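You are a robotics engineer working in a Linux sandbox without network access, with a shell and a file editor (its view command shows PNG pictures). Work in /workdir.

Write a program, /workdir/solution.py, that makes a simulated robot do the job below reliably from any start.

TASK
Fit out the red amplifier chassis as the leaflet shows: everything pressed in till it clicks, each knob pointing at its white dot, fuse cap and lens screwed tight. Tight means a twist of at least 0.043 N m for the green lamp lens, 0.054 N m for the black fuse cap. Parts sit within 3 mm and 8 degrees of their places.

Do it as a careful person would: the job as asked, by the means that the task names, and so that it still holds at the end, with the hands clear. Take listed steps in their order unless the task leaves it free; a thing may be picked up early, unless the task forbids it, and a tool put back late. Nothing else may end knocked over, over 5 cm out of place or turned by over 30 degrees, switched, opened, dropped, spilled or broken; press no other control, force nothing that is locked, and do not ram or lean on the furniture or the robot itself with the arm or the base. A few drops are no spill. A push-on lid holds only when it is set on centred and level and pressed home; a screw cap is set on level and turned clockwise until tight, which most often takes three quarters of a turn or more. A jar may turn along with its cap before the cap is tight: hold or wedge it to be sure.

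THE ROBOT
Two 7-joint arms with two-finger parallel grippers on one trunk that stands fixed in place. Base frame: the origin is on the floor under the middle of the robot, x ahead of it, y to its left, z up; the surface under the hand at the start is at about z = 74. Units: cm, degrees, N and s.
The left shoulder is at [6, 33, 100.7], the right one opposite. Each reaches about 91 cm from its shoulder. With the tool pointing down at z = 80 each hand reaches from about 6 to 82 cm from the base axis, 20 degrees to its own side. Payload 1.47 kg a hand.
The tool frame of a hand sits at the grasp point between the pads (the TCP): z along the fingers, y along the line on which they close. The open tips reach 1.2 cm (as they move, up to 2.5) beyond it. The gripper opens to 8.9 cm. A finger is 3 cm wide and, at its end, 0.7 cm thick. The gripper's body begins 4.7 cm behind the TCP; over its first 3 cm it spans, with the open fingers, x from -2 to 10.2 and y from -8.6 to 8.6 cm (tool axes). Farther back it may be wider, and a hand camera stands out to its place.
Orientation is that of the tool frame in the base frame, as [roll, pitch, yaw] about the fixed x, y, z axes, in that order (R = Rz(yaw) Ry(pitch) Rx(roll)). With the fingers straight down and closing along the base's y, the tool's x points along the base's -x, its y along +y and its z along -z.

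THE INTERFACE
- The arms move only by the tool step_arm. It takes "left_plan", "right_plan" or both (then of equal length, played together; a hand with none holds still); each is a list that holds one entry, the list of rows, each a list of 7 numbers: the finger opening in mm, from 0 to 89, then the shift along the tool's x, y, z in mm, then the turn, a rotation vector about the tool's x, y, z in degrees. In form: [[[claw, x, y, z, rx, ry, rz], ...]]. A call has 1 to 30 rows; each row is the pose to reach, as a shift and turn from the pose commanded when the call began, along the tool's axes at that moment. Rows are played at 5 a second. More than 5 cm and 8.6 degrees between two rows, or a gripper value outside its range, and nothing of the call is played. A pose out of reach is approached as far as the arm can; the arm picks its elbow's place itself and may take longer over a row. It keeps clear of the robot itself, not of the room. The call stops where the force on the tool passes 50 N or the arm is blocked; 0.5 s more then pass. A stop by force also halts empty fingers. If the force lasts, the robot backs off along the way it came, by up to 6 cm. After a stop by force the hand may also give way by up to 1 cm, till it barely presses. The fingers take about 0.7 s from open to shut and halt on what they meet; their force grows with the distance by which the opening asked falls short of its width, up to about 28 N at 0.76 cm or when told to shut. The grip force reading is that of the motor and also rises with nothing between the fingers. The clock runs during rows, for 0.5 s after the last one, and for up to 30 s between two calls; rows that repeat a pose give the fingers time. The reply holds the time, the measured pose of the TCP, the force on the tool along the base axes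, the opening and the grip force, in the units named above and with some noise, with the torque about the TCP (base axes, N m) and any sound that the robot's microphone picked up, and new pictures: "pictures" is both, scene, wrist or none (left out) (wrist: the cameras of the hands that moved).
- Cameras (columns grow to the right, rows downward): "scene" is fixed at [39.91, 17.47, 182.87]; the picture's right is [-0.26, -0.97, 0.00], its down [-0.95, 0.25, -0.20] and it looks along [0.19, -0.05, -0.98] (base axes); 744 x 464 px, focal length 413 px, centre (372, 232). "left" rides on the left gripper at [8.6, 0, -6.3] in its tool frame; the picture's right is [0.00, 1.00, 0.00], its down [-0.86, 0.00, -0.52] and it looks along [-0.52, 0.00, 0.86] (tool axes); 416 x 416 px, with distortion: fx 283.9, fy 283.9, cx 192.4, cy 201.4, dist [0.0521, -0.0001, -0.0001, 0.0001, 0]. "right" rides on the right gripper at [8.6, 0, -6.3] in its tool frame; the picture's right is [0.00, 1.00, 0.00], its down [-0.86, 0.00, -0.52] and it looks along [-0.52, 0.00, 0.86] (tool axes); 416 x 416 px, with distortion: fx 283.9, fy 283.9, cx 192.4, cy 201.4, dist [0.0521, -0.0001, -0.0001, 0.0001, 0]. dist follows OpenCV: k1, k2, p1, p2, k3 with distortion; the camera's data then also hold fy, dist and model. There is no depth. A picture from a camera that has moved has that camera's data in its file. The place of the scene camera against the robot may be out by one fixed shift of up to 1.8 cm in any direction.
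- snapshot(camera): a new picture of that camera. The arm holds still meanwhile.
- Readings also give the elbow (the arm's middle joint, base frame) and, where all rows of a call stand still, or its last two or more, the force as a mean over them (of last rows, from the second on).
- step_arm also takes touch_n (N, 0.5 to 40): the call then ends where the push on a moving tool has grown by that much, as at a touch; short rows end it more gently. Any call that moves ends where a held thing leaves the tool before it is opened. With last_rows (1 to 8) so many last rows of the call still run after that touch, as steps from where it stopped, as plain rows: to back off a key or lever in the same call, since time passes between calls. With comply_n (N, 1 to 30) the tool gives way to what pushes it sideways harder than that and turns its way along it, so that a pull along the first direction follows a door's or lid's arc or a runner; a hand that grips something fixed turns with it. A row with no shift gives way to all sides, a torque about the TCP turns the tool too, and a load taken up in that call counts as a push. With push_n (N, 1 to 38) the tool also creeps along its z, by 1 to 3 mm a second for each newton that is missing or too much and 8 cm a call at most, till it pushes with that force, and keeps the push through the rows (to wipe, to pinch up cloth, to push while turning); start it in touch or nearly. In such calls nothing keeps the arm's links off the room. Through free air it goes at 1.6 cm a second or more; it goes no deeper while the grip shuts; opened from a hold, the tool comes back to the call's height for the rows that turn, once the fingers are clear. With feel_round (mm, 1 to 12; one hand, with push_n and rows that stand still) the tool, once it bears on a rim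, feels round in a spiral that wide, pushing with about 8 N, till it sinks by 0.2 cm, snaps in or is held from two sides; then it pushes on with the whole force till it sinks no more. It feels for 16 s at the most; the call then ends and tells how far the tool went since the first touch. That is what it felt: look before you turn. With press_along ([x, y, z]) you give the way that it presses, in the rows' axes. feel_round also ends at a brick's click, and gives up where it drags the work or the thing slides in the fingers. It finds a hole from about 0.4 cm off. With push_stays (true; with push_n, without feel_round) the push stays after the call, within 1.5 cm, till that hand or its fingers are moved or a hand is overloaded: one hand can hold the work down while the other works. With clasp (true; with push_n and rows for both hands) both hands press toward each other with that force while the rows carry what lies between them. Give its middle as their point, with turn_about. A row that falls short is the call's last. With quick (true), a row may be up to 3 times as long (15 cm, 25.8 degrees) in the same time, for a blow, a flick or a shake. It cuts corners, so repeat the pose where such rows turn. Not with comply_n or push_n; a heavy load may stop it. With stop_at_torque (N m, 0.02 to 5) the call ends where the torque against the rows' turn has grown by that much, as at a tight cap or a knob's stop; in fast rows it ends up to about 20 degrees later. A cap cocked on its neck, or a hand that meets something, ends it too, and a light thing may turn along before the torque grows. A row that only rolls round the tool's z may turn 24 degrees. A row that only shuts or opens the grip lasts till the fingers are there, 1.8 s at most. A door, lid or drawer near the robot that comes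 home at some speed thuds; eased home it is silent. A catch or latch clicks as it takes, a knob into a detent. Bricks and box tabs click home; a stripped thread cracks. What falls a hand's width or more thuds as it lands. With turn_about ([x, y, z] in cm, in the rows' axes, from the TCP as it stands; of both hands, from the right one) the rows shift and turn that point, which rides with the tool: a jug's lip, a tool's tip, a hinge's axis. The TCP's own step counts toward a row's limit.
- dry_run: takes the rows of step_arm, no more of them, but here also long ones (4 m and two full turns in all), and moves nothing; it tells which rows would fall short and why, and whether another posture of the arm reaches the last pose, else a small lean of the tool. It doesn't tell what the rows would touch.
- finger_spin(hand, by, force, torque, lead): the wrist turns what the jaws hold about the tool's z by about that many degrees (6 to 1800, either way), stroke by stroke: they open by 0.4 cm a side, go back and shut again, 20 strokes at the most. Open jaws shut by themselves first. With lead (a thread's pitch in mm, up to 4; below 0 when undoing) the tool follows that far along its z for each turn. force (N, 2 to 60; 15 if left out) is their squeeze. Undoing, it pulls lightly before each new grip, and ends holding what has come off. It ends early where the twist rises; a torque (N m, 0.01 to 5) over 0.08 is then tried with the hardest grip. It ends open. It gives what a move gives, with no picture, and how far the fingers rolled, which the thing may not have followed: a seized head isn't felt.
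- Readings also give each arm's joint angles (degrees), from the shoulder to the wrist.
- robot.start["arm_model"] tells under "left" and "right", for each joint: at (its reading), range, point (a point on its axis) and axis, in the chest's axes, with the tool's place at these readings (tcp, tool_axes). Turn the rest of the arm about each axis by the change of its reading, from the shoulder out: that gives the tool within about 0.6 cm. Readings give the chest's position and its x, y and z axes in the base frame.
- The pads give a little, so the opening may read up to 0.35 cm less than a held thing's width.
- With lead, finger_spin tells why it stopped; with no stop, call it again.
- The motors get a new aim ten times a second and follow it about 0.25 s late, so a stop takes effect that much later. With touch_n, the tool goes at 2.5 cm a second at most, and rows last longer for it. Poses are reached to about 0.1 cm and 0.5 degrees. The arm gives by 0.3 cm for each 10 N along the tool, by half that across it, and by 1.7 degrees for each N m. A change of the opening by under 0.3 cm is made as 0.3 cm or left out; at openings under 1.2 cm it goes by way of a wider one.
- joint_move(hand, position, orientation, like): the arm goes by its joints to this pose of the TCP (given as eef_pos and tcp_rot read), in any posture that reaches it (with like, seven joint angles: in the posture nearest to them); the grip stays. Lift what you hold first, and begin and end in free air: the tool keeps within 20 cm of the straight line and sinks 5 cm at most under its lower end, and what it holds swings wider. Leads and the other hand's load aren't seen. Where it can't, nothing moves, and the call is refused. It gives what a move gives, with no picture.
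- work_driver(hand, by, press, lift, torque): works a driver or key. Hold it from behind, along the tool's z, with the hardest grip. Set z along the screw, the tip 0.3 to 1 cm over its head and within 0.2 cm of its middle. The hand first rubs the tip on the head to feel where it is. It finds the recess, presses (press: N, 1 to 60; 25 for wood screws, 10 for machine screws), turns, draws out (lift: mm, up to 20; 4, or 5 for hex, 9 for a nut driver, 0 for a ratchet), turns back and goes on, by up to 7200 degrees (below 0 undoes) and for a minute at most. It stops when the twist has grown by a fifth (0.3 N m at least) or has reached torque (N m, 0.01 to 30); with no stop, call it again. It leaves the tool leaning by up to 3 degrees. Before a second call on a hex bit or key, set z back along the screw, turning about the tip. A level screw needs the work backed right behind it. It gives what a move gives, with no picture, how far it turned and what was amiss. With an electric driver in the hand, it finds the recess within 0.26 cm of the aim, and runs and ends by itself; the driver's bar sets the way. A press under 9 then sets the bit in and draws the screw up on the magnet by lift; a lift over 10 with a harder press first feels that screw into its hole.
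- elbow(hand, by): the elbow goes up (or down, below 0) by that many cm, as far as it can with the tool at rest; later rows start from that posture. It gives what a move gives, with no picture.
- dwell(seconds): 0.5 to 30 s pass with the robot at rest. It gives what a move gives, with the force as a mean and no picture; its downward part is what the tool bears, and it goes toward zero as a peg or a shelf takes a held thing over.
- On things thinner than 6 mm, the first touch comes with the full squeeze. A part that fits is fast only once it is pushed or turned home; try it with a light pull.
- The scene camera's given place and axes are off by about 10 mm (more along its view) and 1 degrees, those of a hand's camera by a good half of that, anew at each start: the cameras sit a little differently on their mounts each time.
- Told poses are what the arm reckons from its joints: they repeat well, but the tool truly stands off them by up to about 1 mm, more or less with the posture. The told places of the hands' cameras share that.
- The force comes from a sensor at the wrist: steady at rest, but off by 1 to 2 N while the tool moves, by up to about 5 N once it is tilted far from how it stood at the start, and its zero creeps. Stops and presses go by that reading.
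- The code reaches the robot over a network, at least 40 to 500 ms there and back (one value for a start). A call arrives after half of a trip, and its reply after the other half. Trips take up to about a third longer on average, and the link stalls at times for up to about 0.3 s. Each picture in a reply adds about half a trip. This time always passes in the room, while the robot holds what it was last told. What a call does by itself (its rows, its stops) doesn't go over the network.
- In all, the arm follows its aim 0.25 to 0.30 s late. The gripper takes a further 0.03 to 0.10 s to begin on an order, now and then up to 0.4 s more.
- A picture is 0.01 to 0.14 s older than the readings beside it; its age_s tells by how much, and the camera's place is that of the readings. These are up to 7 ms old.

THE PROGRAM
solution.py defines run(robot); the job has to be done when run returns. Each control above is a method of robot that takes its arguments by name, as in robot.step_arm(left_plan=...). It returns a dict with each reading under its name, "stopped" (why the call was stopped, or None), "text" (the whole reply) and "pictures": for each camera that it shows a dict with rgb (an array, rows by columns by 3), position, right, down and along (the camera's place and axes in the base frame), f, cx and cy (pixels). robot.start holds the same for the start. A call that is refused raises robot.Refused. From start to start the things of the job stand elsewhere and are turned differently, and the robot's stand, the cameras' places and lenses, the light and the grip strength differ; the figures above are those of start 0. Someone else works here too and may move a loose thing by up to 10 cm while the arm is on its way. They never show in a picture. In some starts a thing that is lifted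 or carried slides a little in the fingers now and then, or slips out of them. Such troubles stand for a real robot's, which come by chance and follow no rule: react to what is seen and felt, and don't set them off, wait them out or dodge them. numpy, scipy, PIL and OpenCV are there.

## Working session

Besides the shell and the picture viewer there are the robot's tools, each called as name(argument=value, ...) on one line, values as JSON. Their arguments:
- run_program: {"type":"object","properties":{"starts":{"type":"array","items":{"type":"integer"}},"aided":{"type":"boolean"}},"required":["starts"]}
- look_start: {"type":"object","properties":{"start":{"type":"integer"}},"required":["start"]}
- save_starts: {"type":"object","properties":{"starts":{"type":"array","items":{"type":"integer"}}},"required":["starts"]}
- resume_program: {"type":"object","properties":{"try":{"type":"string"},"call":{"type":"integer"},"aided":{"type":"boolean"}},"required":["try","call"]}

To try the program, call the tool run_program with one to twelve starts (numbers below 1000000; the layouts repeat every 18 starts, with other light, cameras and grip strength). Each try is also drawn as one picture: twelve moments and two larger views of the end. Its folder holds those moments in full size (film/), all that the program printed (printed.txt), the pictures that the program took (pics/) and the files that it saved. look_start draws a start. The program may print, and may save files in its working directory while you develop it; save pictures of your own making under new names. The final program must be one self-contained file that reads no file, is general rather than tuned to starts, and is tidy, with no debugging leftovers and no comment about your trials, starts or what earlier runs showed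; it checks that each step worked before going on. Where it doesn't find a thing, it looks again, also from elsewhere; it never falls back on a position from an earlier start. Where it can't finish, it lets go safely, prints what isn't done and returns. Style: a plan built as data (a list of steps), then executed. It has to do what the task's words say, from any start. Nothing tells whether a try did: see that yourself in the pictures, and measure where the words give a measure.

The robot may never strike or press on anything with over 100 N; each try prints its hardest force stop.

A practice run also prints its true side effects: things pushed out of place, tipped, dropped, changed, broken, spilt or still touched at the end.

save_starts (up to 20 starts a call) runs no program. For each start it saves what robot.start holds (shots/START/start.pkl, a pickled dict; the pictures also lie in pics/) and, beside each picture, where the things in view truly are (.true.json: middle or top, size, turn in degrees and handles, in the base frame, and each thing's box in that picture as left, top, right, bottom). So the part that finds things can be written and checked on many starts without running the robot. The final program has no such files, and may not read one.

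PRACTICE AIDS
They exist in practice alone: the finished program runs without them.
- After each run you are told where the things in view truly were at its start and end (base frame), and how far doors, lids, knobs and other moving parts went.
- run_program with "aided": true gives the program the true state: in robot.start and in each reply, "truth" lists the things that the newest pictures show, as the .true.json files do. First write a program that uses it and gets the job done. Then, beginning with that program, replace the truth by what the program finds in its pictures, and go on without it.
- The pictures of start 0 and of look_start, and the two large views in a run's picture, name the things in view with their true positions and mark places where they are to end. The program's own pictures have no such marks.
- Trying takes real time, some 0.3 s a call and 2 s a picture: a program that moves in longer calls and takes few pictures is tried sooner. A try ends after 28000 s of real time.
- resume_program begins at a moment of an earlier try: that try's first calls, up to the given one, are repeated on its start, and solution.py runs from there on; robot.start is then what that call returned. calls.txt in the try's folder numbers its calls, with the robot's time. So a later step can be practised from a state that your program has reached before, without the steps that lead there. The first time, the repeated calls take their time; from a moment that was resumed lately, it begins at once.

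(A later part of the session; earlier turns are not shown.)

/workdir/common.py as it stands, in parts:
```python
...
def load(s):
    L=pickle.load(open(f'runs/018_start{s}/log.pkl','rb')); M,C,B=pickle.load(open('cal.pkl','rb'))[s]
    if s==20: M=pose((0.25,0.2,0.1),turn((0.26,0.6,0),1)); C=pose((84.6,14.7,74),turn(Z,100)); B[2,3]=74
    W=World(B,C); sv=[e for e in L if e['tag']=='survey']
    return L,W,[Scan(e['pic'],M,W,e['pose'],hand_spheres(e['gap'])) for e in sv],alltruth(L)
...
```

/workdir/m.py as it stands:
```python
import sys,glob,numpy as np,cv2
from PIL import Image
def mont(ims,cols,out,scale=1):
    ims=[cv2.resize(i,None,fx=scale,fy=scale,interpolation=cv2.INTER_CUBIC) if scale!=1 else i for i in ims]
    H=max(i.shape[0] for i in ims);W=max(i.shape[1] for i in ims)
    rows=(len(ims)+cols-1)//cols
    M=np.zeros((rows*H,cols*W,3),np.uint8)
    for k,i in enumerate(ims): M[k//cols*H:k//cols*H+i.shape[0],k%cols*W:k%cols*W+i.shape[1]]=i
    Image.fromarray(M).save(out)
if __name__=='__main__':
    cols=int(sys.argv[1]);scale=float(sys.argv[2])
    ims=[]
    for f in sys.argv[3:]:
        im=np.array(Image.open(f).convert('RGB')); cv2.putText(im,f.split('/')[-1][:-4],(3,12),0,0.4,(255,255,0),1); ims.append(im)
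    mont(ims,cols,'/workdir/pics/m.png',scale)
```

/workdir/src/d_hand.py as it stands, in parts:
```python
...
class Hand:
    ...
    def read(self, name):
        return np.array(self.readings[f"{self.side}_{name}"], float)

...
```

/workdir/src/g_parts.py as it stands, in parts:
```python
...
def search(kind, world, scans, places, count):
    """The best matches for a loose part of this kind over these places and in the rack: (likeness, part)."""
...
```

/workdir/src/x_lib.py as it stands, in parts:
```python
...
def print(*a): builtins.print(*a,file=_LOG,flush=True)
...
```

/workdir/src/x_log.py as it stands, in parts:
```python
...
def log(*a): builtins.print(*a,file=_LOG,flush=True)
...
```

run_program(starts=[7,4,10], aided=true)

```text
start 7: the program ran to its end; ended at 4790 s after 2634 calls; force stops 2, the hardest at 50 N; side effects: va knob3 on the floor; va knob1 is still touched; picture: runs/025_start7/film.png
truly, at the start (base frame, cm): red amplifier chassis middle [80.1, 15.7, 79.5], turned 84.0 degrees; white cartridge fuse middle [57.5, -3.0, 75.6], turned -90.0 degrees; small preamp valve middle [55.2, 42.1, 75.0], turned 128.0 degrees; silver shielding can middle [54.4, 47.9, 75.3], turned 95.0 degrees; small preamp valve middle [49.7, 48.7, 75.0], turned -142.0 degrees; silver shielding can middle [59.0, 49.2, 75.3], turned 141.0 degrees; small preamp valve middle [60.9, 38.2, 75.0], turned -88.0 degrees; silver shielding can middle [48.9, 32.9, 75.3], turned 53.0 degrees; black-based output valve middle [52.6, -1.1, 75.5], turned -176.0 degrees; black-based output valve middle [49.1, 40.6, 75.6], turned 160.0 degrees; tan-based rectifier valve middle [57.5, 8.8, 79.7], turned -90.0 degrees; blue filter capacitor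 middle [60.5, -8.4, 75.7], turned -38.0 degrees; cream pointer knob middle [51.1, 26.6, 75.0], turned -83.0 degrees; cream pointer knob middle [49.7, 20.6, 75.0], turned -106.0 degrees; cream pointer knob middle [49.9, 15.4, 75.0], turned -86.0 degrees; cream pointer knob middle [51.5, 11.4, 75.0], turned -71.0 degrees
truly, at the end (base frame, cm): red amplifier chassis middle [78.2, 13.3, 79.5], turned 77.0 degrees; small preamp valve middle [76.4, 8.0, 82.9], turned -170.0 degrees; silver shielding can middle [73.5, -4.1, 83.1], turned 144.0 degrees; small preamp valve middle [73.6, -4.1, 82.9], turned 75.0 degrees; silver shielding can middle [76.4, 8.0, 83.1], turned 162.0 degrees; small preamp valve middle [75.0, 1.9, 82.9], turned 147.0 degrees; silver shielding can middle [75.0, 2.0, 83.1], turned 107.0 degrees; black-based output valve middle [78.1, 15.4, 84.3], turned -120.0 degrees; black-based output valve middle [79.8, 22.6, 84.3], turned -166.0 degrees; tan-based rectifier valve middle [83.7, 24.7, 81.6], turned -12.0 degrees; blue filter capacitor middle [73.0, -0.7, 81.5], turned -108.0 degrees; cream pointer knob middle [50.2, -5.4, 75.0], turned -131.0 degrees; cream pointer knob middle [59.0, 47.3, 75.0], turned 106.0 degrees; cream pointer knob middle [65.3, 41.5, 75.0], turned -82.0 degrees; cream pointer knob middle [65.4, 35.5, 75.0], turned -88.0 degrees; green lamp lens middle [86.9, 22.6, 81.0], turned -42.0 degrees
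Stopped: the knob slipped from the fingers. Not done: knob 1, knob 2, knob 3, knob 4, knob 5.

start 4: the program ran to its end; ended at 1327 s after 898 calls; force stops 1, the hardest at 50 N; side effects: none; picture: runs/025_start4/film.png
truly, at the start (base frame, cm): red amplifier chassis middle [77.8, 13.5, 79.5], turned -90.0 degrees; white cartridge fuse middle [62.5, -8.0, 75.6], turned -90.0 degrees; small preamp valve middle [71.2, 38.7, 75.0], turned -160.0 degrees; silver shielding can middle [56.9, 23.0, 75.3], turned 171.0 degrees; small preamp valve middle [52.3, 28.6, 75.0], turned 85.0 degrees; silver shielding can middle [64.5, 40.2, 75.3], turned 42.0 degrees; small preamp valve middle [57.3, 46.6, 75.0], turned 145.0 degrees; silver shielding can middle [56.0, 38.2, 75.3], turned -150.0 degrees; black-based output valve middle [62.5, 17.0, 78.8], turned -90.0 degrees; black-based output valve middle [62.5, 10.4, 78.8], turned -90.0 degrees; tan-based rectifier valve middle [57.7, -10.3, 75.8], turned 8.0 degrees; blue filter capacitor middle [69.5, -15.9, 75.7], turned -78.0 degrees; cream pointer knob middle [58.3, 32.0, 75.0], turned -167.0 degrees; cream pointer knob middle [55.5, 16.7, 75.0], turned -99.0 degrees; cream pointer knob middle [54.3, 12.4, 75.0], turned -72.0 degrees; cream pointer knob middle [52.7, 5.7, 75.0], turned 168.0 degrees
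truly, at the end (base frame, cm): red amplifier chassis middle [77.8, 13.5, 79.5], turned -90.0 degrees; small preamp valve middle [78.3, 25.3, 82.9], turned 158.0 degrees; silver shielding can middle [60.8, 42.4, 77.1], turned -175.0 degrees; small preamp valve middle [78.3, 31.5, 82.9], turned -142.0 degrees; silver shielding can middle [78.3, 25.3, 83.1], turned -172.0 degrees; small preamp valve middle [78.2, 18.6, 83.0], turned -72.0 degrees; silver shielding can middle [78.3, 31.5, 83.1], turned 178.0 degrees; black-based output valve middle [78.3, 4.0, 84.3], turned -96.0 degrees; black-based output valve middle [78.4, 11.5, 84.3], turned -86.0 degrees; tan-based rectifier valve middle [78.5, -4.0, 85.3], turned 108.0 degrees; blue filter capacitor middle [84.6, 30.0, 83.6], turned 175.0 degrees; cream pointer knob middle [58.3, 32.0, 75.0], turned -167.0 degrees; cream pointer knob middle [52.9, 18.3, 75.0], turned -97.0 degrees; cream pointer knob middle [54.3, 12.4, 75.0], turned -72.0 degrees; cream pointer knob middle [52.7, 5.7, 75.0], turned 168.0 degrees; cream pointer knob middle [55.9, 0.0, 75.0], turned -134.0 degrees
Stopped: the hand has no way to the shielding can. Not done: shielding can 3, fuse, lamp lens, fuse cap, knob 1, knob 2, knob 3, knob 4, knob 5.

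start 10: the program ran to its end; ended at 2582 s after 1510 calls; force stops 1, the hardest at 50 N; side effects: none; picture: runs/025_start10/film.png
truly, at the start (base frame, cm): red amplifier chassis middle [82.1, 17.4, 79.5], turned -90.0 degrees; white cartridge fuse middle [62.5, -3.0, 75.6], turned -90.0 degrees; small preamp valve middle [52.0, 34.1, 75.0], turned 67.0 degrees; silver shielding can middle [58.9, 44.5, 75.3], turned 123.0 degrees; small preamp valve middle [51.8, 48.3, 75.0], turned 69.0 degrees; silver shielding can middle [64.0, 44.7, 75.3], turned -67.0 degrees; small preamp valve middle [51.6, 19.4, 75.0], turned 75.0 degrees; silver shielding can middle [57.4, 38.7, 75.3], turned -141.0 degrees; black-based output valve middle [62.5, 22.0, 78.8], turned -90.0 degrees; black-based output valve middle [69.5, -11.4, 75.6], turned -152.0 degrees; tan-based rectifier valve middle [62.5, 8.8, 79.7], turned -90.0 degrees; blue filter capacitor middle [59.7, -10.0, 75.7], turned 35.0 degrees; cream pointer knob middle [54.7, 27.9, 75.0], turned -68.0 degrees; cream pointer knob middle [55.5, 21.4, 75.0], turned -109.0 degrees; cream pointer knob middle [55.2, 16.3, 75.0], turned -89.0 degrees; cream pointer knob middle [54.0, 9.9, 75.0], turned -66.0 degrees
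truly, at the end (base frame, cm): red amplifier chassis middle [82.2, 17.4, 79.5], turned -90.0 degrees; silver shielding can middle [82.7, 35.4, 83.1], turned -179.0 degrees; small preamp valve middle [82.7, 23.0, 82.9], turned 157.0 degrees; silver shielding can middle [82.7, 23.0, 83.1], turned 159.0 degrees; silver shielding can middle [82.7, 29.2, 83.1], turned 162.0 degrees; black-based output valve middle [82.6, 7.9, 84.3], turned -96.0 degrees; black-based output valve middle [82.7, 15.4, 84.3], turned 168.0 degrees; tan-based rectifier valve middle [82.6, -0.1, 85.2], turned -140.0 degrees; blue filter capacitor middle [89.0, 33.9, 83.7], turned 165.0 degrees; cream pointer knob middle [76.0, 24.7, 81.1], turned -90.0 degrees; cream pointer knob middle [76.0, 30.3, 81.1], turned -90.0 degrees; cream pointer knob middle [76.0, 13.5, 81.1], turned -90.0 degrees; cream pointer knob middle [76.0, 19.1, 81.1], turned -90.0 degrees; cream pointer knob middle [76.0, 35.9, 81.1], turned -90.0 degrees; green lamp lens middle [75.7, 6.4, 81.0], turned 112.0 degrees; black fuse cap middle [75.7, -0.1, 82.2], turned -15.0 degrees
```

```bash
cd /workdir; cut -c1-170 runs/025_start10/log.txt | grep -v "confirm\|last look\|  chassis\|twist" | sed 's/ t [0-9.]* \[[^]]*\]//; s/T \[[^]]*\]//' | head -150 | cut -c1-125
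```

```text
overview 0.9 0.73
mount [-0.01  0.06 -0.29] [-0.62  0.37 -0.25] chassis [82.03 17.46 74.13] -90.05 err [-0.07  0.06] -0.0
bench [62.49 -3.   74.13] 0.0
   found 18 weakest [('rectifier valve', 0.98, '#24 err [-0.13  0.14  0.13]'), ('shielding can', 0.95, '#24 err [-0.03  0.   
   can ends 0.61
   can ends 0.82
   can ends 0.57
needs [-0.15 -0.15 -0.15 -0.15 -0.15 -0.15 -0.15 -0.15 -0.15 -0.15 -0.15 -0.15 -0.15 -0.15 -0.15 -0.15 -0.15 -0.15]
== filter capacitor [59.71 -9.98 75.88] l 52t25 -> seat [88.94 33.96 80.13] 
  grip short 0.05 F [-0.1, 0.1, 0.2]  gap 3.48 24.4 
  held #33 err [-0.07 -0.01  0.1 ] tilt 0
  touch [ 0.03 -0.05  0.74] F [1.0, -0.8, 0.6]  gap 3.48 24.8 the force on the tool changed by as much as was as
    heard  snap
  feel [ 0.38 -0.04 -1.21] F [5.1, -5.2, -2.6]  gap 3.41 24.3 the force on the tool passed its limit at 50 N (th
  inspect #34 0.45
  RESULT filter capacitor #34 err [-0.06  0.06  0.08] tilt 1 yaw -105 real 216s
== rectifier valve [62.65  8.78 79.83] s 40 -> seat [82.61 -0.04 80.13] 
  grip short 0.11 F [-0.3, -0.8, -0.1]  gap 3.8 21.4 
  held #39 err [ 0.07 -0.    0.11] tilt 0
  touch [ 0.   -0.06  0.87] F [0.0, -1.5, 0.2]  gap 3.8 27.2 the force on the tool changed by as much as was as
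  feel [ 0.28 -0.15  0.39] F [-5.4, -5.0, 7.7]  gap 3.83 27.5 
  feel [ 0.67 -0.21  0.32] F [-5.3, -6.0, 7.2]  gap 3.8 26.9 
  push 0.31 F [-5.5, -6.3, 8.5]  gap 3.8 27.1 
  push 0.29 F [-4.9, -6.6, 10.5]  gap 3.8 27.1 
  push 0.28 F [-4.6, -6.6, 11.8]  gap 3.8 27.7 
  push 0.26 F [-4.1, -6.9, 13.4]  gap 3.8 26.4 
  push 0.23 F [-2.4, -7.8, 15.1]  gap 3.8 27.2 
  push 0.17 F [-2.6, -7.3, 16.2]  gap 3.8 27.3 
  push 0.12 F [-1.6, -6.9, 17.6]  gap 3.8 27.0 
TROUBLE the rectifier valve does not click home
  then F [-1.6, -6.9, 17.6]  gap 3.8 27.0 
      #40
  held #41 err [ 0.19 -0.06 -0.02] tilt 7
  touch [0.06 0.09 0.84] F [0.1, -1.0, 0.7]  gap 3.76 26.6 the force on the tool changed by as much as was as
  feel [ 0.83 -0.12  0.57] F [0.2, 0.1, 7.1]  gap 3.76 26.0 
   found 17 weakest [('knob', 0.99, '#56 err [0.07 0.03 0.13]'), ('shielding can', 0.96, '#56 err [-0.01  0.    0.18]')]
   can ends 0.7
   can ends 0.8
   can ends 0.42
== rectifier valve [68.4   1.19 75.96] l 90wt25 -> bench [ 63.56 -12.73  75.7 ] 
  grip short 0.06 F [-0.1, -0.1, 0.1]  gap 3.8 27.8 
  held #65 err [0.   0.08 0.14] tilt 86
  touch [ 0.06 -0.07  0.04] F [0.0, 0.1, 1.0]  gap 3.8 27.5 the force on the tool changed by as much as was as
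== rectifier valve [59.23 -9.76 75.96] l 45 -> seat [82.61 -0.04 80.13] 
  grip short 0.04 F [-0.1, -0.9, -0.1]  gap 3.72 21.8 
  held #69 err [-0.07  0.11  0.22] tilt 1
  touch [ 0.11 -0.    0.97] F [0.7, -0.6, 0.4]  gap 3.72 22.0 the force on the tool changed by as much as was as
    heard  snap
  feel [ 1.05 -0.51 -3.16] F [-2.8, 0.2, 2.1]  gap 3.41 18.2 it sank and bears again, or is held from two sides
  inspect #70 0.39
  RESULT rectifier valve #70 err [0.01 0.16 0.13] tilt 1 yaw -50 real 546s
== output valve [62.47 22.1  78.93] s 26 -> seat [82.62  7.96 80.13] 
  grip short 0.03 F [0.4, -0.5, 0.0]  gap 2.89 27.7 
  held #75 err [-0.08  0.04  0.16] tilt 0
  touch [-0.04 -0.01  0.88] F [0.1, -0.7, 0.3]  gap 2.89 27.5 the force on the tool changed by as much as was as
    heard  snap
  feel [ 0.01 -0.06 -0.04] F [-3.2, 0.6, 2.1]  gap 2.89 27.5 it sank and bears again, or is held from two sides
  inspect #76 0.3
  RESULT output valve 1 #76 err [0.02 0.06 0.13] tilt 0 yaw -6 real 611s
== output valve [ 69.51 -11.33  75.65] l 105t8 -> bench [60.77 -7.71 75.77] 
  grip short 0.08 F [-0.1, -0.7, 0.0]  gap 2.96 23.6 
  held #81 err [0.02 0.09 0.04] tilt 92
  touch [ 0.07 -0.05 -0.03] F [0.4, -0.9, 0.3]  gap 2.96 23.8 the force on the tool changed by as much as was as
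== output valve [ 57.55 -10.74  75.65] l 90t8 -> bench [78.71 46.81 75.77] 
  grip short 0.03 F [0.2, -0.3, 0.0]  gap 2.92 24.3 
  held #85 err [0.02 0.03 0.14] tilt 91
  touch [-0.    0.02  0.02] F [0.0, -0.3, 0.8]  gap 2.92 24.8 the force on the tool changed by as much as was as
== output valve [74.61 45.84 75.65] l 45 -> seat [82.63 15.46 80.13] 
  grip short 0.05 F [0.5, 0.5, 0.2]  gap 2.96 23.1 
  held #89 err [-0.03  0.01 -0.08] tilt 1
  touch [ 0.01 -0.07  0.67] F [1.1, -1.2, 0.4]  gap 2.96 23.6 the force on the tool changed by as much as was as
    heard  snap
  feel [ 0.34 -0.11 -0.22] F [-2.2, -0.6, 1.7]  gap 2.96 23.6 it sank and bears again, or is held from two sides
  inspect #90 0.34
  RESULT output valve 2 #90 err [-0.07  0.06  0.13] tilt 1 yaw -102 real 763s
== preamp valve [51.99 34.08 75.13] l 45 -> seat [82.64 35.46 80.08] 
  grip short 0.11 F [0.3, -0.4, -0.5]  gap 2.04 24.7 
  held #95 err [-0.07 -0.04  0.07] tilt 0
  touch [ 0.01 -0.07  0.71] F [-0.1, -0.9, 0.0]  gap 2.04 24.9 the force on the tool changed by as much as was as
    heard  snap
  feel [ 0.7  -0.   -0.67] F [-1.2, -0.2, 1.4]  gap 2.04 24.9 it sank and bears again, or is held from two sides
  inspect #96 0.41
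  RESULT preamp valve 1 #96 err [-0.06  0.06  0.03] tilt 0 yaw -88 real 829s
== preamp valve [51.55 19.46 75.13] l 64 -> seat [82.64 29.26 80.08] 
  grip short 0.04 F [0.8, 0.2, -0.3]  gap 1.96 23.8 
  held #101 err [-0.11 -0.04 -0.13] tilt 0
  touch [-0.06 -0.05  0.6 ] F [0.0, -0.4, 0.2]  gap 1.96 23.7 the force on the tool changed by as much as was as
    heard  snap
  feel [ 0.51 -0.09 -0.29] F [-0.8, -0.5, 1.4]  gap 1.96 24.0 it sank and bears again, or is held from two sides
  inspect #102 0.29
  RESULT preamp valve 2 #102 err [-0.06  0.06  0.13] tilt 0 yaw -108 real 880s
== preamp valve [51.79 48.3  75.13] l 105 -> bench [57.84 32.48 75.13] 
  grip short 0.08 F [0.5, 0.2, -0.3]  gap 2.04 26.7 
  held #107 err [-0.02 -0.    0.17] tilt 90
  touch [ 0.05 -0.01 -0.03] F [0.6, -0.1, 0.2]  gap 2.04 26.3 the force on the tool changed by as much as was as
== preamp valve [55.05 32.12 75.13] l 45 -> seat [82.63 23.06 80.08] 
  grip short 0.05 F [0.6, 0.1, -0.2]  gap 2.04 24.2 
  held #111 err [-0.04  0.01  0.04] tilt 0
  touch [ 0.01 -0.07  0.67] F [1.0, 0.2, 0.1]  gap 2.04 24.3 the force on the tool changed by as much as was as
  feel [ 0.14 -0.11  0.19] F [-1.2, 6.0, 9.5]  gap 1.96 23.3 
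  push 0.18 F [-3.4, 6.1, 11.9]  gap 1.96 23.7 
    heard  snap
  push -0.14 F [-0.4, 5.6, 8.6]  gap 1.96 23.1 
  inspect #112 0.32
  RESULT preamp valve 3 #112 err [-0.07  0.06  0.03] tilt 2 yaw -113 real 1010s
== shielding can [58.87 44.5  75.48] l 45 -> seat [82.64 35.46 80.08] 
  grip short 0.06 F [1.1, 1.0, 0.2]  gap 2.68 25.8 
  held #117 err [-0.18  0.02  0.09] tilt 1
  touch [-0.04 -0.01  0.11] F [0.3, -0.1, 1.0]  gap 2.68 26.2 the force on the tool changed by as much as was as
  push 0.10 F [-0.9, 0.0, 3.7]  gap 2.68 25.8 
  push 0.10 F [-1.3, -0.1, 6.2]  gap 2.68 25.6 
  push 0.10 F [-4.1, 0.1, 8.8]  gap 2.68 26.3 
  push 0.09 F [-5.4, 0.1, 10.9]  gap 2.68 25.6 
  push 0.09 F [-5.0, -0.1, 12.4]  gap 2.68 26.0 
    heard  snap
  push -0.04 F [-9.3, -0.4, 15.3]  gap 2.68 26.5 
  inspect #118 0.6
  RESULT shielding can 1 #118 err [-0.06  0.06  0.08] tilt 0 yaw -89 real 1092s
== shielding can [57.51 38.82 75.48] l 64t-8 -> seat [82.64 29.26 80.08] 
  grip short 0.07 F [0.7, -0.8, -0.5]  gap 2.6 23.6 
  held #123 err [-0.02 -0.01 -0.04] tilt 1
  touch [-0.    0.02  0.54] F [0.9, -0.5, -0.3]  gap 2.6 23.6 the force on the tool changed by as much as was as
  feel [ 0.16 -0.16 -0.02] F [-1.1, 4.3, 9.8]  gap 2.6 23.3 
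  push -0.02 F [-2.7, 4.6, 12.0]  gap 2.6 23.3 
  push -0.03 F [-3.8, 4.3, 14.2]  gap 2.6 23.6 
    heard  snap
  push -0.13 F [-6.2, 4.6, 17.4]  gap 2.6 23.5 
  inspect #124 0.57
  RESULT shielding can 2 #124 err [-0.06  0.06  0.08] tilt 0 yaw -108 real 1217s
== shielding can [63.99 44.7  75.48] l 90 -> bench [56.49 47.5  74.13] 
  grip short 0.08 F [1.3, -0.4, -0.1]  gap 2.68 23.3 
  held #129 err [-0.11 -0.08 -0.06] tilt 0
  touch [-0.04  0.06 -0.15] F [1.4, 0.7, 0.2]  gap 2.68 22.9 the force on the tool changed by as much as was as
TROUBLE no free way for the arm
  then F [1.3, 0.7, 0.0]  gap 3.68 0.0 
      #130
   found 9 weakest [('lamp lens', 1.02, '#145 err '), ('knob', 1.01, '#145 err [-0.01  0.07  0.13]')]
== shielding can [56.47 47.64 77.23] s 18 -> seat [82.63 23.06 80.08] 
  grip short 0.07 F [1.1, 0.2, -0.3]  gap 2.6 24.0 
  held #150 err [-0.04  0.06  0.13] tilt 0
  touch [-0.    0.    0.17] F [1.3, -1.0, 0.2]  gap 2.6 24.0 the force on the tool changed by as much as was as
  push 0.17 F [1.1, -2.6, 2.3]  gap 2.6 24.7 
  push 0.16 F [0.2, -2.6, 5.4]  gap 2.6 24.3 
  push 0.16 F [-1.5, -2.4, 7.2]  gap 2.6 24.1 
  push 0.15 F [-3.3, -2.4, 10.3]  gap 2.6 23.8 
  push 0.15 F [-3.7, -1.5, 12.3]  gap 2.6 23.9 
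  push 0.13 F [-3.7, -1.5, 14.4]  gap 2.6 24.2 
    heard  snap
  push 0.02 F [-9.9, -1.2, 16.5]  gap 2.6 23.9 
  inspect #151 0.57
```

```bash
cd /workdir && cat > lv.py <<'E'
import sys,re,glob
f=glob.glob(f'runs/{sys.argv[1]}')[0]+'/log.txt'; L=open(f).read().split('\n')
a=next((i for i,l in enumerate(L) if re.search(sys.argv[2],l)),0) if len(sys.argv)>2 else 0
n=int(sys.argv[3]) if len(sys.argv)>3 else 999; skip=sys.argv[4] if len(sys.argv)>4 else 'confirm|last look|  chassis|grip short|held|can ends'
out=[]
for l in L[a:]:
    if re.search(skip,l): continue
    l=re.sub(r' t [\d.]+ \[[^]]*\]','',l); l=re.sub(r'T \[[^]]*\]','',l); l=re.sub(r'the force on the tool changed.*','TOUCH',l); l=re.sub(r'the force on the tool passed.*','50N',l); l=re.sub('it sank.*','SANK',l); l=re.sub('the torque.*','TQ',l)
    l=re.sub(r'F \[([^]]*)\]',lambda m:'F'+','.join(str(round(float(x))) for x in m.group(1).split(',')),l); l=re.sub(r' +',' ',l).replace('[ ','[').replace(' ]',']').replace('0.','.').strip()[:150]
    l=re.sub(r'gap (\S+) \S+',r'g\1',l); l=re.sub(r' real \d+s','',l)
    if l.startswith(('==','TROUBLE')) or not out: out.append(l)
    else: out[-1]+=' | '+l
print('\n'.join(out[:n]))
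E
python3 lv.py 025_start10 "== fuse "; echo; python3 lv.py 025_start4 "== preamp" 
```

```text
== fuse [62.45 -2.96 75.73] s 15 -> seat [75.71 -.03 79.98] | touch [.01 . -.07] F1,0,0 g.64 TOUCH | inspect #157 .59 | RESULT fuse #157 err [-.09 .07 .18] tilt 0 yaw 8
== lamp lens [52.85 -7.96 74.98] s 15 -> seat [75.72 6.47 8.18] 60 | touch [-.03 -.03 .38] F2,0,0 g1.96 TOUCH | pull test [1.25 .06 -1.5] F2,-1,-2 g1.96 | stop 1061 F1,-1,0 g2.08 TQ | twist .065 | twist .071 | twist .072 | twist .062 | twist .075 | stop 1073 F1,-2,0 g2.08 TQ | twist .292 | turned 1073 | inspect #163 .65 | RESULT lamp lens #163 err
== fuse cap [53.67 -1.96 75.33] s 18 -> seat [75.71 -.03 81.18] 60 | touch [.03 -.06 .43] F1,-1,0 g2.04 TOUCH | pull test [5.88 -2.47 -2.79] F6,-4,-3 g2.0 | stop 1071 F-1,-1,-1 g2.08 TQ | twist .086 | twist .099 | twist .083 | twist .062 | twist .102 | stop 1084 F1,0,0 g2.08 TQ | twist .146 | turned 1084 | inspect #169 .63 | RESULT fuse cap #169 err
== knob [55.41 4.58 75.13] s 0 -> seat [75.74 35.97 8.23] | touch [.04 -.02 .09] F1,0,0 g1.2 TOUCH | push .08 F2,-1,2 g1.2 | push .07 F0,-1,6 g1.2 | push .07 F0,0,8 g1.2 | push .06 F-2,0,12 g1.2 | push .05 F-4,0,14 g1.2 | heard snap | push -.02 F-6,0,16 g1.2 | inspect #175 .71 | RESULT knob 1 #175 err [21.32 8.07 6.23] tilt 0 yaw 22
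== knob [55.21 21.54 75.13] s 0 -> seat [75.74 3.37 8.23] | touch [.04 -.02 .11] F0,-1,0 g1.2 TOUCH | push .09 F-1,0,2 g1.2 | push .08 F-4,0,6 g1.2 | push .08 F-6,-1,9 g1.2 | push .07 F-9,-1,13 g1.2 | push .06 F-10,-1,15 g1.2 | push .03 F-11,0,19 g1.2 | heard snap | push -.04 F-14,0,21 g1.2 | inspect #181 .7 | RESULT knob 2 #181 err [.02 .07 .13] tilt 0 yaw 0
== knob [54.45 27.82 75.13] s 0 -> seat [75.73 24.77 8.23] | touch [.02 -.01 .09] F0,0,0 g1.2 TOUCH | push .07 F-1,0,3 g1.2 | push .06 F-3,0,6 g1.2 | push .06 F-5,0,9 g1.2 | push .05 F-8,1,13 g1.2 | push .04 F-9,1,15 g1.2 | heard snap | push -.07 F-11,2,18 g1.2 | inspect #187 .72 | RESULT knob 3 #187 err [.01 .07 .13] tilt 0 yaw 0
== knob [53.73 9.76 75.13] s 8 -> seat [75.73 19.17 8.23] | touch [-.01 -. .08] F0,0,0 g1.2 TOUCH | push .08 F-1,0,2 g1.2 | push .07 F-2,0,5 g1.2 | push .07 F-3,0,8 g1.2 | push .06 F-6,0,11 g1.2 | push .06 F-7,1,14 g1.2 | push .05 F-9,2,18 g1.2 | heard snap | push -.04 F-12,2,19 g1.2 | inspect #193 .7 | RESULT knob 4 #193 err [.01 .07 .13] tilt 0 yaw 0
== knob [54.85 16.36 75.13] s 8 -> seat [75.72 13.57 8.23] | touch [-.01 .01 .09] F0,0,0 g1.2 TOUCH | push .09 F-2,0,4 g1.2 | push .08 F-4,1,6 g1.2 | push .08 F-5,1,9 g1.2 | push .07 F-8,2,12 g1.2 | push .07 F-10,2,15 g1.2 | push .06 F-12,2,18 g1.2 | heard snap | push -.08 F-14,3,20 g1.2 | inspect #199 .72 | RESULT knob 5 #199 err [. .07 .13] tilt 0 yaw 0 | 

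== preamp valve [52.19 28.49 75.04] l 45 -> seat [78.2 31.4 79.99] | touch [.06 .1 .67] F0,1,1 g2.01 TOUCH | heard snap | inspect #63 .4 | RESULT preamp valve 1 #63 err [-.1 -.1 .04] tilt 0 yaw -52
== preamp valve [71.15 38.59 75.04] l 58wt16 -> bench [61.47 -18.02 75.04] | touch [. -.02 -.02] F0,0,1 g1.96 TOUCH
== preamp valve [59.39 -16.29 75.04] l 45 -> seat [78.2 25.2 79.99] | touch [.05 .11 .66] F0,0,1 g1.96 TOUCH | heard snap | inspect #73 .4 | RESULT preamp valve 2 #73 err [-.1 -.1 -.06] tilt 1 yaw -112
== shielding can [55.87 38.09 75.39] l 90 -> bench [54.87 4.91 74.04] | touch [. .04 -.2] F0,0,0 g2.69 TOUCH
== shielding can [54.81 4.89 77.14] s 0 -> bench [72.87 4.91 74.04] | touch [.01 .01 .01] F0,-1,0 g2.69 TOUCH
== preamp valve [57.17 46.55 75.04] l 135wt-25 -> bench [57.71 38.2 75.04] | touch [-.02 .06 -.02] F0,-1,1 g2.04 TOUCH
TROUBLE the preamp valve is not where it was | then F-1,-1,0 g3.08 | #89 | found 12 weakest [('lamp lens', .98, '#104 err '), ('shielding can', .93, '#104 err [-.09 .31 .09]')]
== preamp valve [54.69 38.97 75.04] l 45 -> seat [78.19 19. 79.99] | touch [.04 .07 .76] F0,0,1 g2.01 TOUCH | heard snap | inspect #114 .34 | RESULT preamp valve 3 #114 err [-.11 -.1 -.06] tilt 1 yaw 1
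== shielding can [72.87 4.83 77.14] s 8 -> seat [78.2 31.4 79.99] | touch [.03 .07 .17] F-1,0,0 g2.69 TOUCH | push .16 F-2,1,3 g2.69 | push .15 F-5,1,7 g2.69 | push .15 F-6,1,9 g2.69 | push .14 F-6,1,12 g2.69 | push .14 F-7,1,14 g2.69 | heard snap | push .02 F-12,1,17 g2.69 | inspect #120 .6 | RESULT shielding can 1 #120 err [-.1 -.1 -.01] tilt 0 yaw -92
== shielding can [64.33 4.09 75.39] l 45 -> seat [78.2 25.2 79.99] | touch [.07 .05 1.59] F0,0,-1 g2.64 TOUCH | heard snap | inspect #126 .6 | RESULT shielding can 2 #126 err [-.1 -.1 -.01] tilt 0 yaw -82
== shielding can [56.55 23.29 75.39] l 45 -> seat [78.19 19. 79.99] | touch [.01 -. 5.84] F-1,0,1 g2.69 TOUCH | feel [-.08 -.39 5.86] F1,0,8 g2.69 | feel [.2 -.76 5.89] F-1,2,8 g2.69
TROUBLE the shielding can 3 does not click home | then F-1,2,8 g2.69 | #132 | touch [-.04 .04 .39] F-1,-1,1 g2.69 TOUCH
TROUBLE the arm was stopped on its way | then F-1,-1,0 g8.87 50N | #134 | found 9 weakest [('lamp lens', .97, '#149 err '), ('shielding can', .8, '#149 err [15.13 .65 -7.71]')]
TROUBLE the hand has no way to the shielding can | then F-1,0,0 g8.87 | #152 | found 9 weakest [('lamp lens', .97, '#167 err '), ('shielding can', .81, '#167 err [14.75 7.57 -7.71]')]
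TROUBLE the hand has no way to the shielding can | then F-1,0,0 g8.87 | #170 | 
```

```bash
cd /workdir && sed -i "s/.replace('0.','.').strip()\[:150\]/.strip()[:150]; l=re.sub(r'(?<![\\\\d.])0\\\\.','.',l)/" lv.py && sed -i "s/grip short|held|can ends'/grip short|held|can ends|push|twist|inspect'/" lv.py && python3 lv.py 025_start7 "needs" 60 | cut -c1-420; grep -n -A12 "== shielding can \[56.55" runs/025_start4/log.txt | cut -c1-150 | head -8; grep "can ends" runs/025_start4/log.txt | head -3
```

```text
needs [-.15 -.15 -.15 -.15 -.15 -.15 -.15 -.15 -.15 -.15 2.6 3.6 1.6 4.6 2.6 1.6 -.15 -.15]
== fuse cap [64.58 -1.48 75.28] s 0 -> bench [67.89 45.91 74.08] | touch [-.01 .13 -.02] F1,0,0 g2.08 TOUCH
== filter capacitor [60.32 -8.46 75.83] l 45 -> rack [57.37 15.32 74.58] | touch [.07 .02 .04] F1,0,0 g3.48 TOUCH | handle (-2.3, 7.3) 6 [-5.62 1.24] F4,-1,0 g4.59 | pulled .10 F25,-8,0 g4.59 | pulled .09 F28,-7,-2 g4.59 | pulled .11 F28,-8,-2 g4.59 | pulled .19 F30,-10,0 g4.59 | pulled .18 F30,-10,0 g4.59 | pulled .20 F32,-12,0 g4.59 | now [74.51 16.83] 79.9 wanted [74.44 16.92] 80.1 | needs [-.15 -.15 -.15 -.15 -.1
== filter capacitor [57.39 15.26 78.23] s 0 -> seat [64.83 1.79 80.08] | touch [.08 .02 .82] F0,0,0 g3.35 TOUCH | heard snap | RESULT filter capacitor #46 err [-.07 -.01 .03] tilt 0 yaw 87
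== rectifier valve [57.49 8.72 79.78] s 8 -> seat [76.99 34.16 80.08] | touch [.08 .04 .92] F1,0,0 g3.83 TOUCH | feel [.54 .01 .4] F0,-8,7 g3.83 | feel [.1 .18 .32] F-2,-7,8 g3.83
TROUBLE the rectifier valve does not click home | then F-3,-4,21 g3.81 | #52 | touch [.04 -.02 .69] F0,0,0 g3.75 TOUCH | feel [-.25 .61 .5] F-2,0,8 g3.75 | heard thud | found 16 weakest [('preamp valve', .92, '#68 err [-.13 -.06 .08]'), ('knob', .91, '#68 err [-3.89 -9.51 .08]')] | found 16 weakest [('preamp valve', .9, '#82 err [-.13 -.06 .08]'), ('knob', .88, '#82 err [-3.89 -9.49 .08]')]
== rectifier valve [50.19 5.86 75.9] l 45 -> seat [76.99 34.16 80.08] | touch [.1 .04 .98] F2,0,0 g3.75 TOUCH | heard snap | RESULT rectifier valve #92 err [-.41 -.04 -.02] tilt 3 yaw -102
== output valve [49.03 40.53 75.6] l 45 -> seat [75.59 26.28 80.08] | touch [.07 . .91] F1,0,0 g2.92 TOUCH | heard snap | RESULT output valve 1 #98 err [-.11 -.02 .08] tilt 0 yaw 117
== output valve [50.78 -1.67 75.6] l 72 -> seat [74.27 18.9 80.08] | touch [.01 .04 .8] F2,0,0 g2.83 TOUCH | heard snap | RESULT output valve 2 #104 err [-.13 . .08] tilt 1 yaw 163
== preamp valve [49.61 48.67 75.08] l 38 -> seat [70.77 -.79 80.03] | touch [.13 .07 .78] F1,0,0 g2.05 TOUCH | heard snap | RESULT preamp valve 1 #110 err [-.13 -.09 -.02] tilt 0 yaw -4
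== preamp valve [60.75 38.12 75.08] l E -> bench [51.97 -8.48 75.08] | touch [.02 -.06 .01] F0,0,0 g5.67 TOUCH
== preamp valve [49.98 -6.52 75.08] l 45 -> seat [71.86 5.31 80.03] | touch [.1 .04 .69] F2,0,1 g2.05 TOUCH | heard snap | feel [.22 -.19 -.18] F-1,1,2 g2.05 50N | RESULT preamp valve 2 #120 err [-.04 -.09 -.12] tilt 2 yaw 70
== preamp valve [55.07 42.12 75.08] l E -> bench [51.97 -8.48 75.08] | touch [-.14 -.16 .59] F1,0,0 g5.67
== preamp valve [50.04 -6.68 75.08] l 45 -> seat [72.94 11.42 80.03] | touch [.09 .02 .67] F1,0,1 g2.05 TOUCH | heard snap | RESULT preamp valve 3 #130 err [-.16 -.08 -.02] tilt 1 yaw 113
== shielding can [54.27 47.84 75.43] l 38 -> seat [70.77 -.79 80.03] | touch [.01 .03 .21] F1,0,1 g2.67 TOUCH
TROUBLE the shielding can 1 does not click home | then F-6,5,20 g2.67 | #136 | touch [-.08 .01 -.] F0,0,0 g2.67 TOUCH | heard pop | found 10 weakest [('knob', 1.01, '#152 err [-.1 -.06 .08]'), ('knob', 1.01, '#152 err [-.07 -.07 .08]')] | found 10 weakest [('knob', 1.01, '#166 err [-.1 -.06 .08]'), ('knob', .99, '#166 err [-.09 -.05 .08]')]
== shielding can [49.72 -5.12 77.18] s 8 -> seat [70.77 -.79 80.03] | touch [.05 -.03 .85] F0,0,1 g2.67 TOUCH | heard snap | RESULT shielding can 1 #175 err [-.03 .01 .03] tilt 0 yaw 67
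== shielding can [48.72 32.81 75.43] l 30 -> seat [71.86 5.31 80.03] | touch [.05 .06 5.42] F0,0,0 g2.67 TOUCH | heard snap | RESULT shielding can 2 #181 err [-.14 -.09 .03] tilt 0 yaw 30
== shielding can [58.9 49.08 75.43] l 58 -> seat [72.94 11.42 80.03] | touch [.03 -.01 .11] F1,0,1 g2.67 TOUCH
TROUBLE the shielding can 3 does not click home | then F-5,4,24 g2.67 | #187 | touch [-.02 -.06 -.07] F1,0,1 g2.67 TOUCH | found 8 weakest [('knob', 1.02, '#203 err [-.07 -.06 .08]'), ('lamp lens', 1.02, '#203 err ')] | found 8 weakest [('knob', .99, '#217 err [-3.99 -9.5 .08]'), ('knob', .97, '#217 err [-.07 -.05 .08]')]
== shielding can [49.72 -5.14 77.18] s 8 -> seat [72.94 11.42 80.03] | touch [.05 .04 .18] F0,0,1 g2.65 TOUCH | heard snap | RESULT shielding can 3 #223 err [-.16 -.08 .03] tilt 0 yaw 85
== fuse [57.32 -3.06 75.68] s 18 -> seat [83.78 32.95 79.93] | touch [.04 -.02 1.95] F0,0,1 g.59 TOUCH | RESULT fuse #229 err [-.22 -.05 .13] tilt 0 yaw 14
== lamp lens [47.52 -12.11 74.93] s 18 -> seat [82.65 26.55 80.13] 30 | touch [.05 -.02 .45] F1,-1,1 g2.0 TOUCH | pull test [.27 -. -1.6] F0,-1,-2 g2.0 | stop 1060 F0,0,0 g2.08 TQ | turned 1060 | RESULT lamp lens #235 err
== fuse cap [67.83 45.93 75.28] s 22 -> seat [83.78 32.95 81.13] 40 | touch [.11 .06 .42] F1,0,1 g2.08 TOUCH | pull test [3.26 2.55 -2.6] F3,2,-2 g2.08 | stop 1066 F1,2,0 g2.05 TQ | stop 1080 F0,1,1 g2.05 TQ | turned 1080 | RESULT fuse cap #241 err
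== knob [49.34 20.65 75.08] s 26 -> seat [77.47 -2.49 80.18] | touch [.03 .02 .4] F0,0,2 g1.19 TOUCH
TROUBLE the knob 1 does not click home | then F-11,5,20 g1.19 | #247 | touch [.06 -. -.01] F0,-1,1 g1.19 TOUCH
TROUBLE the arm was stopped on its way | then F-2,2,0 g8.88 50N | #249 | found 4 weakest [('knob', 1.04, '#264 err [-.16 -.07 .08]'), ('knob', 1.01, '#264 err [-.05 -.06 .08]')] | heard pop | found 4 weakest [('knob', 1.02, '#278 err [-3.99 -9.5 .08]'), ('knob', .98, '#278 err [-.07 -.05 .08]')]
== knob [60.01 45.8 75.08] s 0 -> bench [61.89 47.42 74.08] | touch [. -.01 -.04] F0,-1,1 g1.19 TOUCH
== knob [50.7 26.52 75.08] s 0 -> bench [49.86 -5.08 74.08] | touch [.04 -.06 -.02] F0,0,1 g1.19 TOUCH
== knob [47.22 2.01 75.08] s 0 -> bench [64.89 35.42 74.08] | touch [-.04 -.02 .5] F1,-1,0 g1.19 TOUCH
== knob [49.33 16.77 75.08] s 0 -> bench [64.89 41.42 74.08] | touch [.01 -. .3] F0,-1,1 g1.19 TOUCH
== knob [61.85 47.34 75.08] s 0 -> bench [60.39 45.92 74.08] | touch [.03 .03 -.] F0,-1,1 g1.19 TOUCH
== knob [49.88 -5.26 75.08] s 0 -> bench [49.86 -2.08 74.08] | touch [.05 -.07 .] F0,-1,1 g1.19 TOUCH
== knob [64.83 35.4 75.08] s 12 -> bench [64.88 32.42 74.08] | touch [.03 . -.02] F0,-1,0 g1.19 TOUCH
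== knob [64.87 41.38 75.08] s 0 -> bench [64.89 38.42 74.08] | touch [.08 .04 -.01] F0,0,1 g1.19 TOUCH
== knob [60.43 45.88 75.08] s 0 -> bench [58.89 47.42 74.08] | touch [.03 .01 .] F0,0,0 g1.19 TOUCH
== knob [49.84 -2.22 75.08] s 0 -> bench [49.86 -5.08 74.08] | touch [-. -.01 -.01] F0,-1,1 g1.19 TOUCH
== knob [64.98 32.4 75.08] s 12 -> bench [64.89 44.42 74.08] | touch [.07 -.02 -.02] F0,-1,1 g1.19 TOUCH
== knob [64.97 38.4 75.08] s 0 -> bench [64.89 35.42 74.08] | touch [.02 .08 -.02] F0,-1,0 g1.19 TOUCH
TROUBLE no good grasp is to be had | then F0,-1,0 g2.19 | #336 | found 4 weakest [('knob', 1.04, '#351 err [-.07 2.91 .08]'), ('knob', 1.01, '#351 err [-.22 -.13 .08]')] | found 4 weakest [('knob', 1.02, '#365 err [-.09 2.91 .08]'), ('knob', 1.0, '#365 err [-.22 -.13 .08]')]
== knob [64.93 35.42 75.08] s 0 -> bench [64.89 38.42 74.08] | touch [.01 -. .] F0,-1,1 g1.19 TOUCH
== knob [49.76 -5.14 75.08] s 0 -> bench [49.86 -2.08 74.08] | touch [.08 -.03 .02] F0,-1,0 g1.19 TOUCH
== knob [64.93 44.4 75.08] s 12 -> bench [64.88 32.42 74.08] | touch [.02 .04 .] F0,0,1 g1.19 TOUCH
== knob [58.83 47.36 75.08] s 0 -> bench [60.39 45.92 74.08] | touch [-.01 .01 .03] F0,-1,1 g1.19 TOUCH
== knob [64.87 38.36 75.08] s 0 -> bench [64.89 41.42 74.08] | touch [-.04 -.05 .02] F0,-1,1 g1.19 TOUCH
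== knob [49.9 -2.18 75.08] s 0 -> bench [49.86 -5.08 74.08] | touch [.05 -.07 .01] F0,-1,1 g1.19 TOUCH
== knob [64.96 32.42 75.08] s 12 -> bench [64.89 35.42 74.08] | touch [.01 .01 -.01] F0,-1,1 g1.19 TOUCH
== knob [60.41 45.9 75.08] s 0 -> bench [58.89 47.42 74.08]
TROUBLE the knob slipped from the fingers | then F0,-1,1 g.19 TOUCH | #399 | 
159:== shielding can [56.55 23.29 75.39] l 45 -> seat [78.19 19.   79.99] 
160-  grip short 0.09 t 1106.5 [55.56, 23.49, 77.13] F [-0.8, -0.4, 0.0] T [0.0, -0.13, 0.07] gap 2.69 25.6 
161-  held #131 err [0.02 0.06 0.4 ] tilt 180
162-  touch [ 0.01 -0.    5.84] t 1125.7 [76.49, 19.33, 89.94] F [-0.7, 0.2, 0.6] T [-0.01, -0.18, 0.07] gap 2.69 26.5 the force on the tool changed b
163-  feel [-0.08 -0.39  5.86] t 1143.1 [76.36, 18.94, 89.94] F [0.6, 0.5, 7.5] T [0.05, -0.32, 0.1] gap 2.69 26.4 
164-  feel [ 0.2  -0.76  5.89] t 1159.9 [76.65, 18.61, 89.97] F [-1.2, 2.0, 7.9] T [0.1, -0.24, 0.1] gap 2.69 26.1 
165-TROUBLE the shielding can 3 does not click home
166-  then t 1159.9 [76.65, 18.61, 89.97] F [-1.2, 2.0, 7.9] T [0.1, -0.24, 0.1] gap 2.69 26.1 
   can ends 0.97
   can ends 0.31
   can ends 0.01
```

```bash
cd /workdir && tail -9 runs/025_start7/log.txt | cut -c1-170; grep -h "held" runs/025_start*/log.txt | awk '{gsub(/[\[\]]/," "); if ($4*$4+$5*$5+$6*$6>0.06 || ($8>3 && $8<85) || $8>95) print}' | cut -c1-60; grep -A3 "== shielding can \[48.72" runs/025_start7/log.txt | cut -c1-100; cat lg.py; tail -12 runs/025_start7/calls.txt | cut -c1-150
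```

```text
  confirm 1.03 [ 0.02 -0.02] 0.6 #396 err [-0.16 -0.07  0.08]
== knob [60.41 45.9  75.08] s 0 -> bench [58.89 47.42 74.08] 
  last look 0.95 [0.06 0.63]
  confirm 0.99 [ 0.02 -0.  ] 0.6 #397 err [-0.14 -0.07  0.08]
  grip short 0.06 t 4767.7 [60.79, 46.02, 77.8] F [0.1, -1.0, 0.1] T [0.16, 0.01, -0.03] gap 1.19 25.4 
  held #398 err [-0.13 -0.08  0.03] tilt 0
TROUBLE the knob slipped from the fingers
  then t 4787.3 [59.34, 47.5, 78.46] F [-0.1, -1.0, 0.8] T [0.14, 0.02, -0.01] gap 0.19 0.1 the force on the tool changed by as much as was as
      #399
  held #41 err   0.19 -0.06 -0.02  tilt 7
  held #69 err  -0.07  0.11  0.22  tilt 1
  feel   1.05 -0.51 -3.16  t 586.5  81.56, 0.31, 83.66  F  -
  feel   0.01 -0.06 -0.04  t 656.9  82.29, 8.03, 86.83  F  -
  feel   0.34 -0.11 -0.22  t 815.1  81.03, 15.81, 86.57  F  
  feel   0.7  -0.   -0.67  t 880.2  80.48, 35.32, 82.67  F  
  feel   0.51 -0.09 -0.29  t 940.1  80.37, 29.31, 82.61  F  
  held #174 err  21.34  8.08  9.78  tilt 0
  feel   0.56 -0.05 -0.58  t 226.1  82.54, 30.71, 83.7  F  -
  feel   1.43 -0.6   0.02  t 336.2  77.48, -3.45, 86.62  F  
  feel   0.06  0.1  -0.06  t 388.9  78.03, 4.11, 86.65  F  -
  feel   0.07  0.1  -0.11  t 440.0  78.19, 11.54, 86.56  F  
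  feel   0.63  0.08 -0.03  t 503.2  76.1, 31.57, 83.2  F  -1
  feel   0.38  0.05 -0.05  t 601.7  76.16, 25.57, 83.39  F  
  feel  0.51 0.01 0.01  t 934.9  76.2, 19.53, 83.37  F  2.7,
  held #125 err   0.   -0.02  0.18  tilt 4
  feel   0.44  0.05 -1.39  t 1067.1  76.49, 25.55, 82.5  F  
  held #131 err  0.02 0.06 0.4   tilt 180
  held #133 err  0.   0.03 0.45  tilt 180
  feel   0.07  0.09 -2.37  t 438.1  65.01, 1.79, 83.53  F  0
  held #53 err   0.07  0.07 -0.23  tilt 7
  feel   1.43 -0.3  -0.01  t 870.6  75.92, 34.09, 86.69  F  
  feel   0.38 -0.04 -0.05  t 940.6  73.99, 26.48, 85.81  F  
  feel   0.38 -0.01 -0.22  t 1015.6  72.75, 19.28, 85.5  F  
  feel   0.02 -0.37 -0.06  t 1091.2  71.43, 1.32, 83.5  F  0
  feel   0.62 -0.11 -0.15  t 1375.0  71.01, 12.11, 83.14  F 
  feel   0.15  0.04 -0.17  t 1761.9  70.76, -0.76, 84.86  F 
  feel   0.18 -0.13 -0.07  t 1834.9  71.42, 6.79, 83.97  F  
  feel   0.27 -0.04 -0.13  t 2263.6  83.75, 32.9, 84.61  F  
  held #246 err   0.08 -0.04  0.38  tilt 1
  feel   0.37 -0.01  0.02  t 3349.8  77.88, -2.61, 84.34  F 
  held #248 err   0.14  0.04 -0.06  tilt 5
  held #299 err    5.25 -10.41  -0.09  tilt 5
  held #303 err  -0.12 -0.03  0.34  tilt 3
  held #315 err  -0.12 -9.01  0.3   tilt 3
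  held #331 err  -0.14  3.03  0.41  tilt 3
  held #378 err  -0.07 -3.06  0.07  tilt 1
  held #382 err  -0.25 -0.04  0.09  tilt 1
== shielding can [48.72 32.81 75.43] l 30 -> seat [71.86  5.31 80.03] 
  grip short 0.03 t 1807.6 [48.1, 32.0, 76.88] F [0.5, 0.0, 1.0] T [-0.12, 0.1, 0.01] gap 2.67 25.4 
  held #180 err [-0.06  0.03  0.11] tilt 0
  touch [0.05 0.06 5.42] t 1829.9 [71.35, 6.69, 89.58] F [0.5, -0.1, 0.3] T [0.07, 0.0, -0.01] gap 2
import sys,pickle
from m import *
L=pickle.load(open(sys.argv[1]+'/log.pkl','rb')); cols=int(sys.argv[2]); sc=float(sys.argv[3])
idx=eval(sys.argv[4]) if len(sys.argv)>4 else range(len(L))
ims=[]
for i in idx:
    im=cv2.imdecode(L[i]['png'],1); cv2.putText(im,f"{i} t{L[i]['t']}",(3,12),0,0.4,(255,255,0),1); ims.append(im)
mont(ims,cols,'/workdir/pics/m.png',sc); print(len(L))
2582 4774.4 s joint_move
2583 4775.5 s step_arm
2584 4776.9 s dwell
2585 4778.6 s dwell
2586 4778.9 s snapshot
2587 4781.2 s step_arm
2588 4783.2 s step_arm
2589 4784.3 s step_arm
2590 4785.9 s step_arm
2591 4787.3 s step_arm
2592 4789.0 s dwell
2593 4789.4 s snapshot
```

```bash
cd /workdir && cat > pv.py <<'E'
import sys,pickle,glob
from m import *
# pv.py cols scale run:idx,idx run:idx ...
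ims=[]
for a in sys.argv[3:]:
    r,idx=a.split(':'); L=pickle.load(open(glob.glob(f'runs/{r}')[0]+'/log.pkl','rb'))
    for i in eval(f'[{idx}]'):
        im=cv2.imdecode(L[i]['png'],1); cv2.putText(im,f"{r[-8:]} {i}",(3,18),0,0.7,(255,255,0),2); ims.append(im)
mont(ims,int(sys.argv[1]),'/workdir/pics/m.png',float(sys.argv[2]))
E
python3 pv.py 4 0.62 025_start4:27,28,29,131 025_start10:117,129,150 025_start7:246
```

```text
(no output)
```

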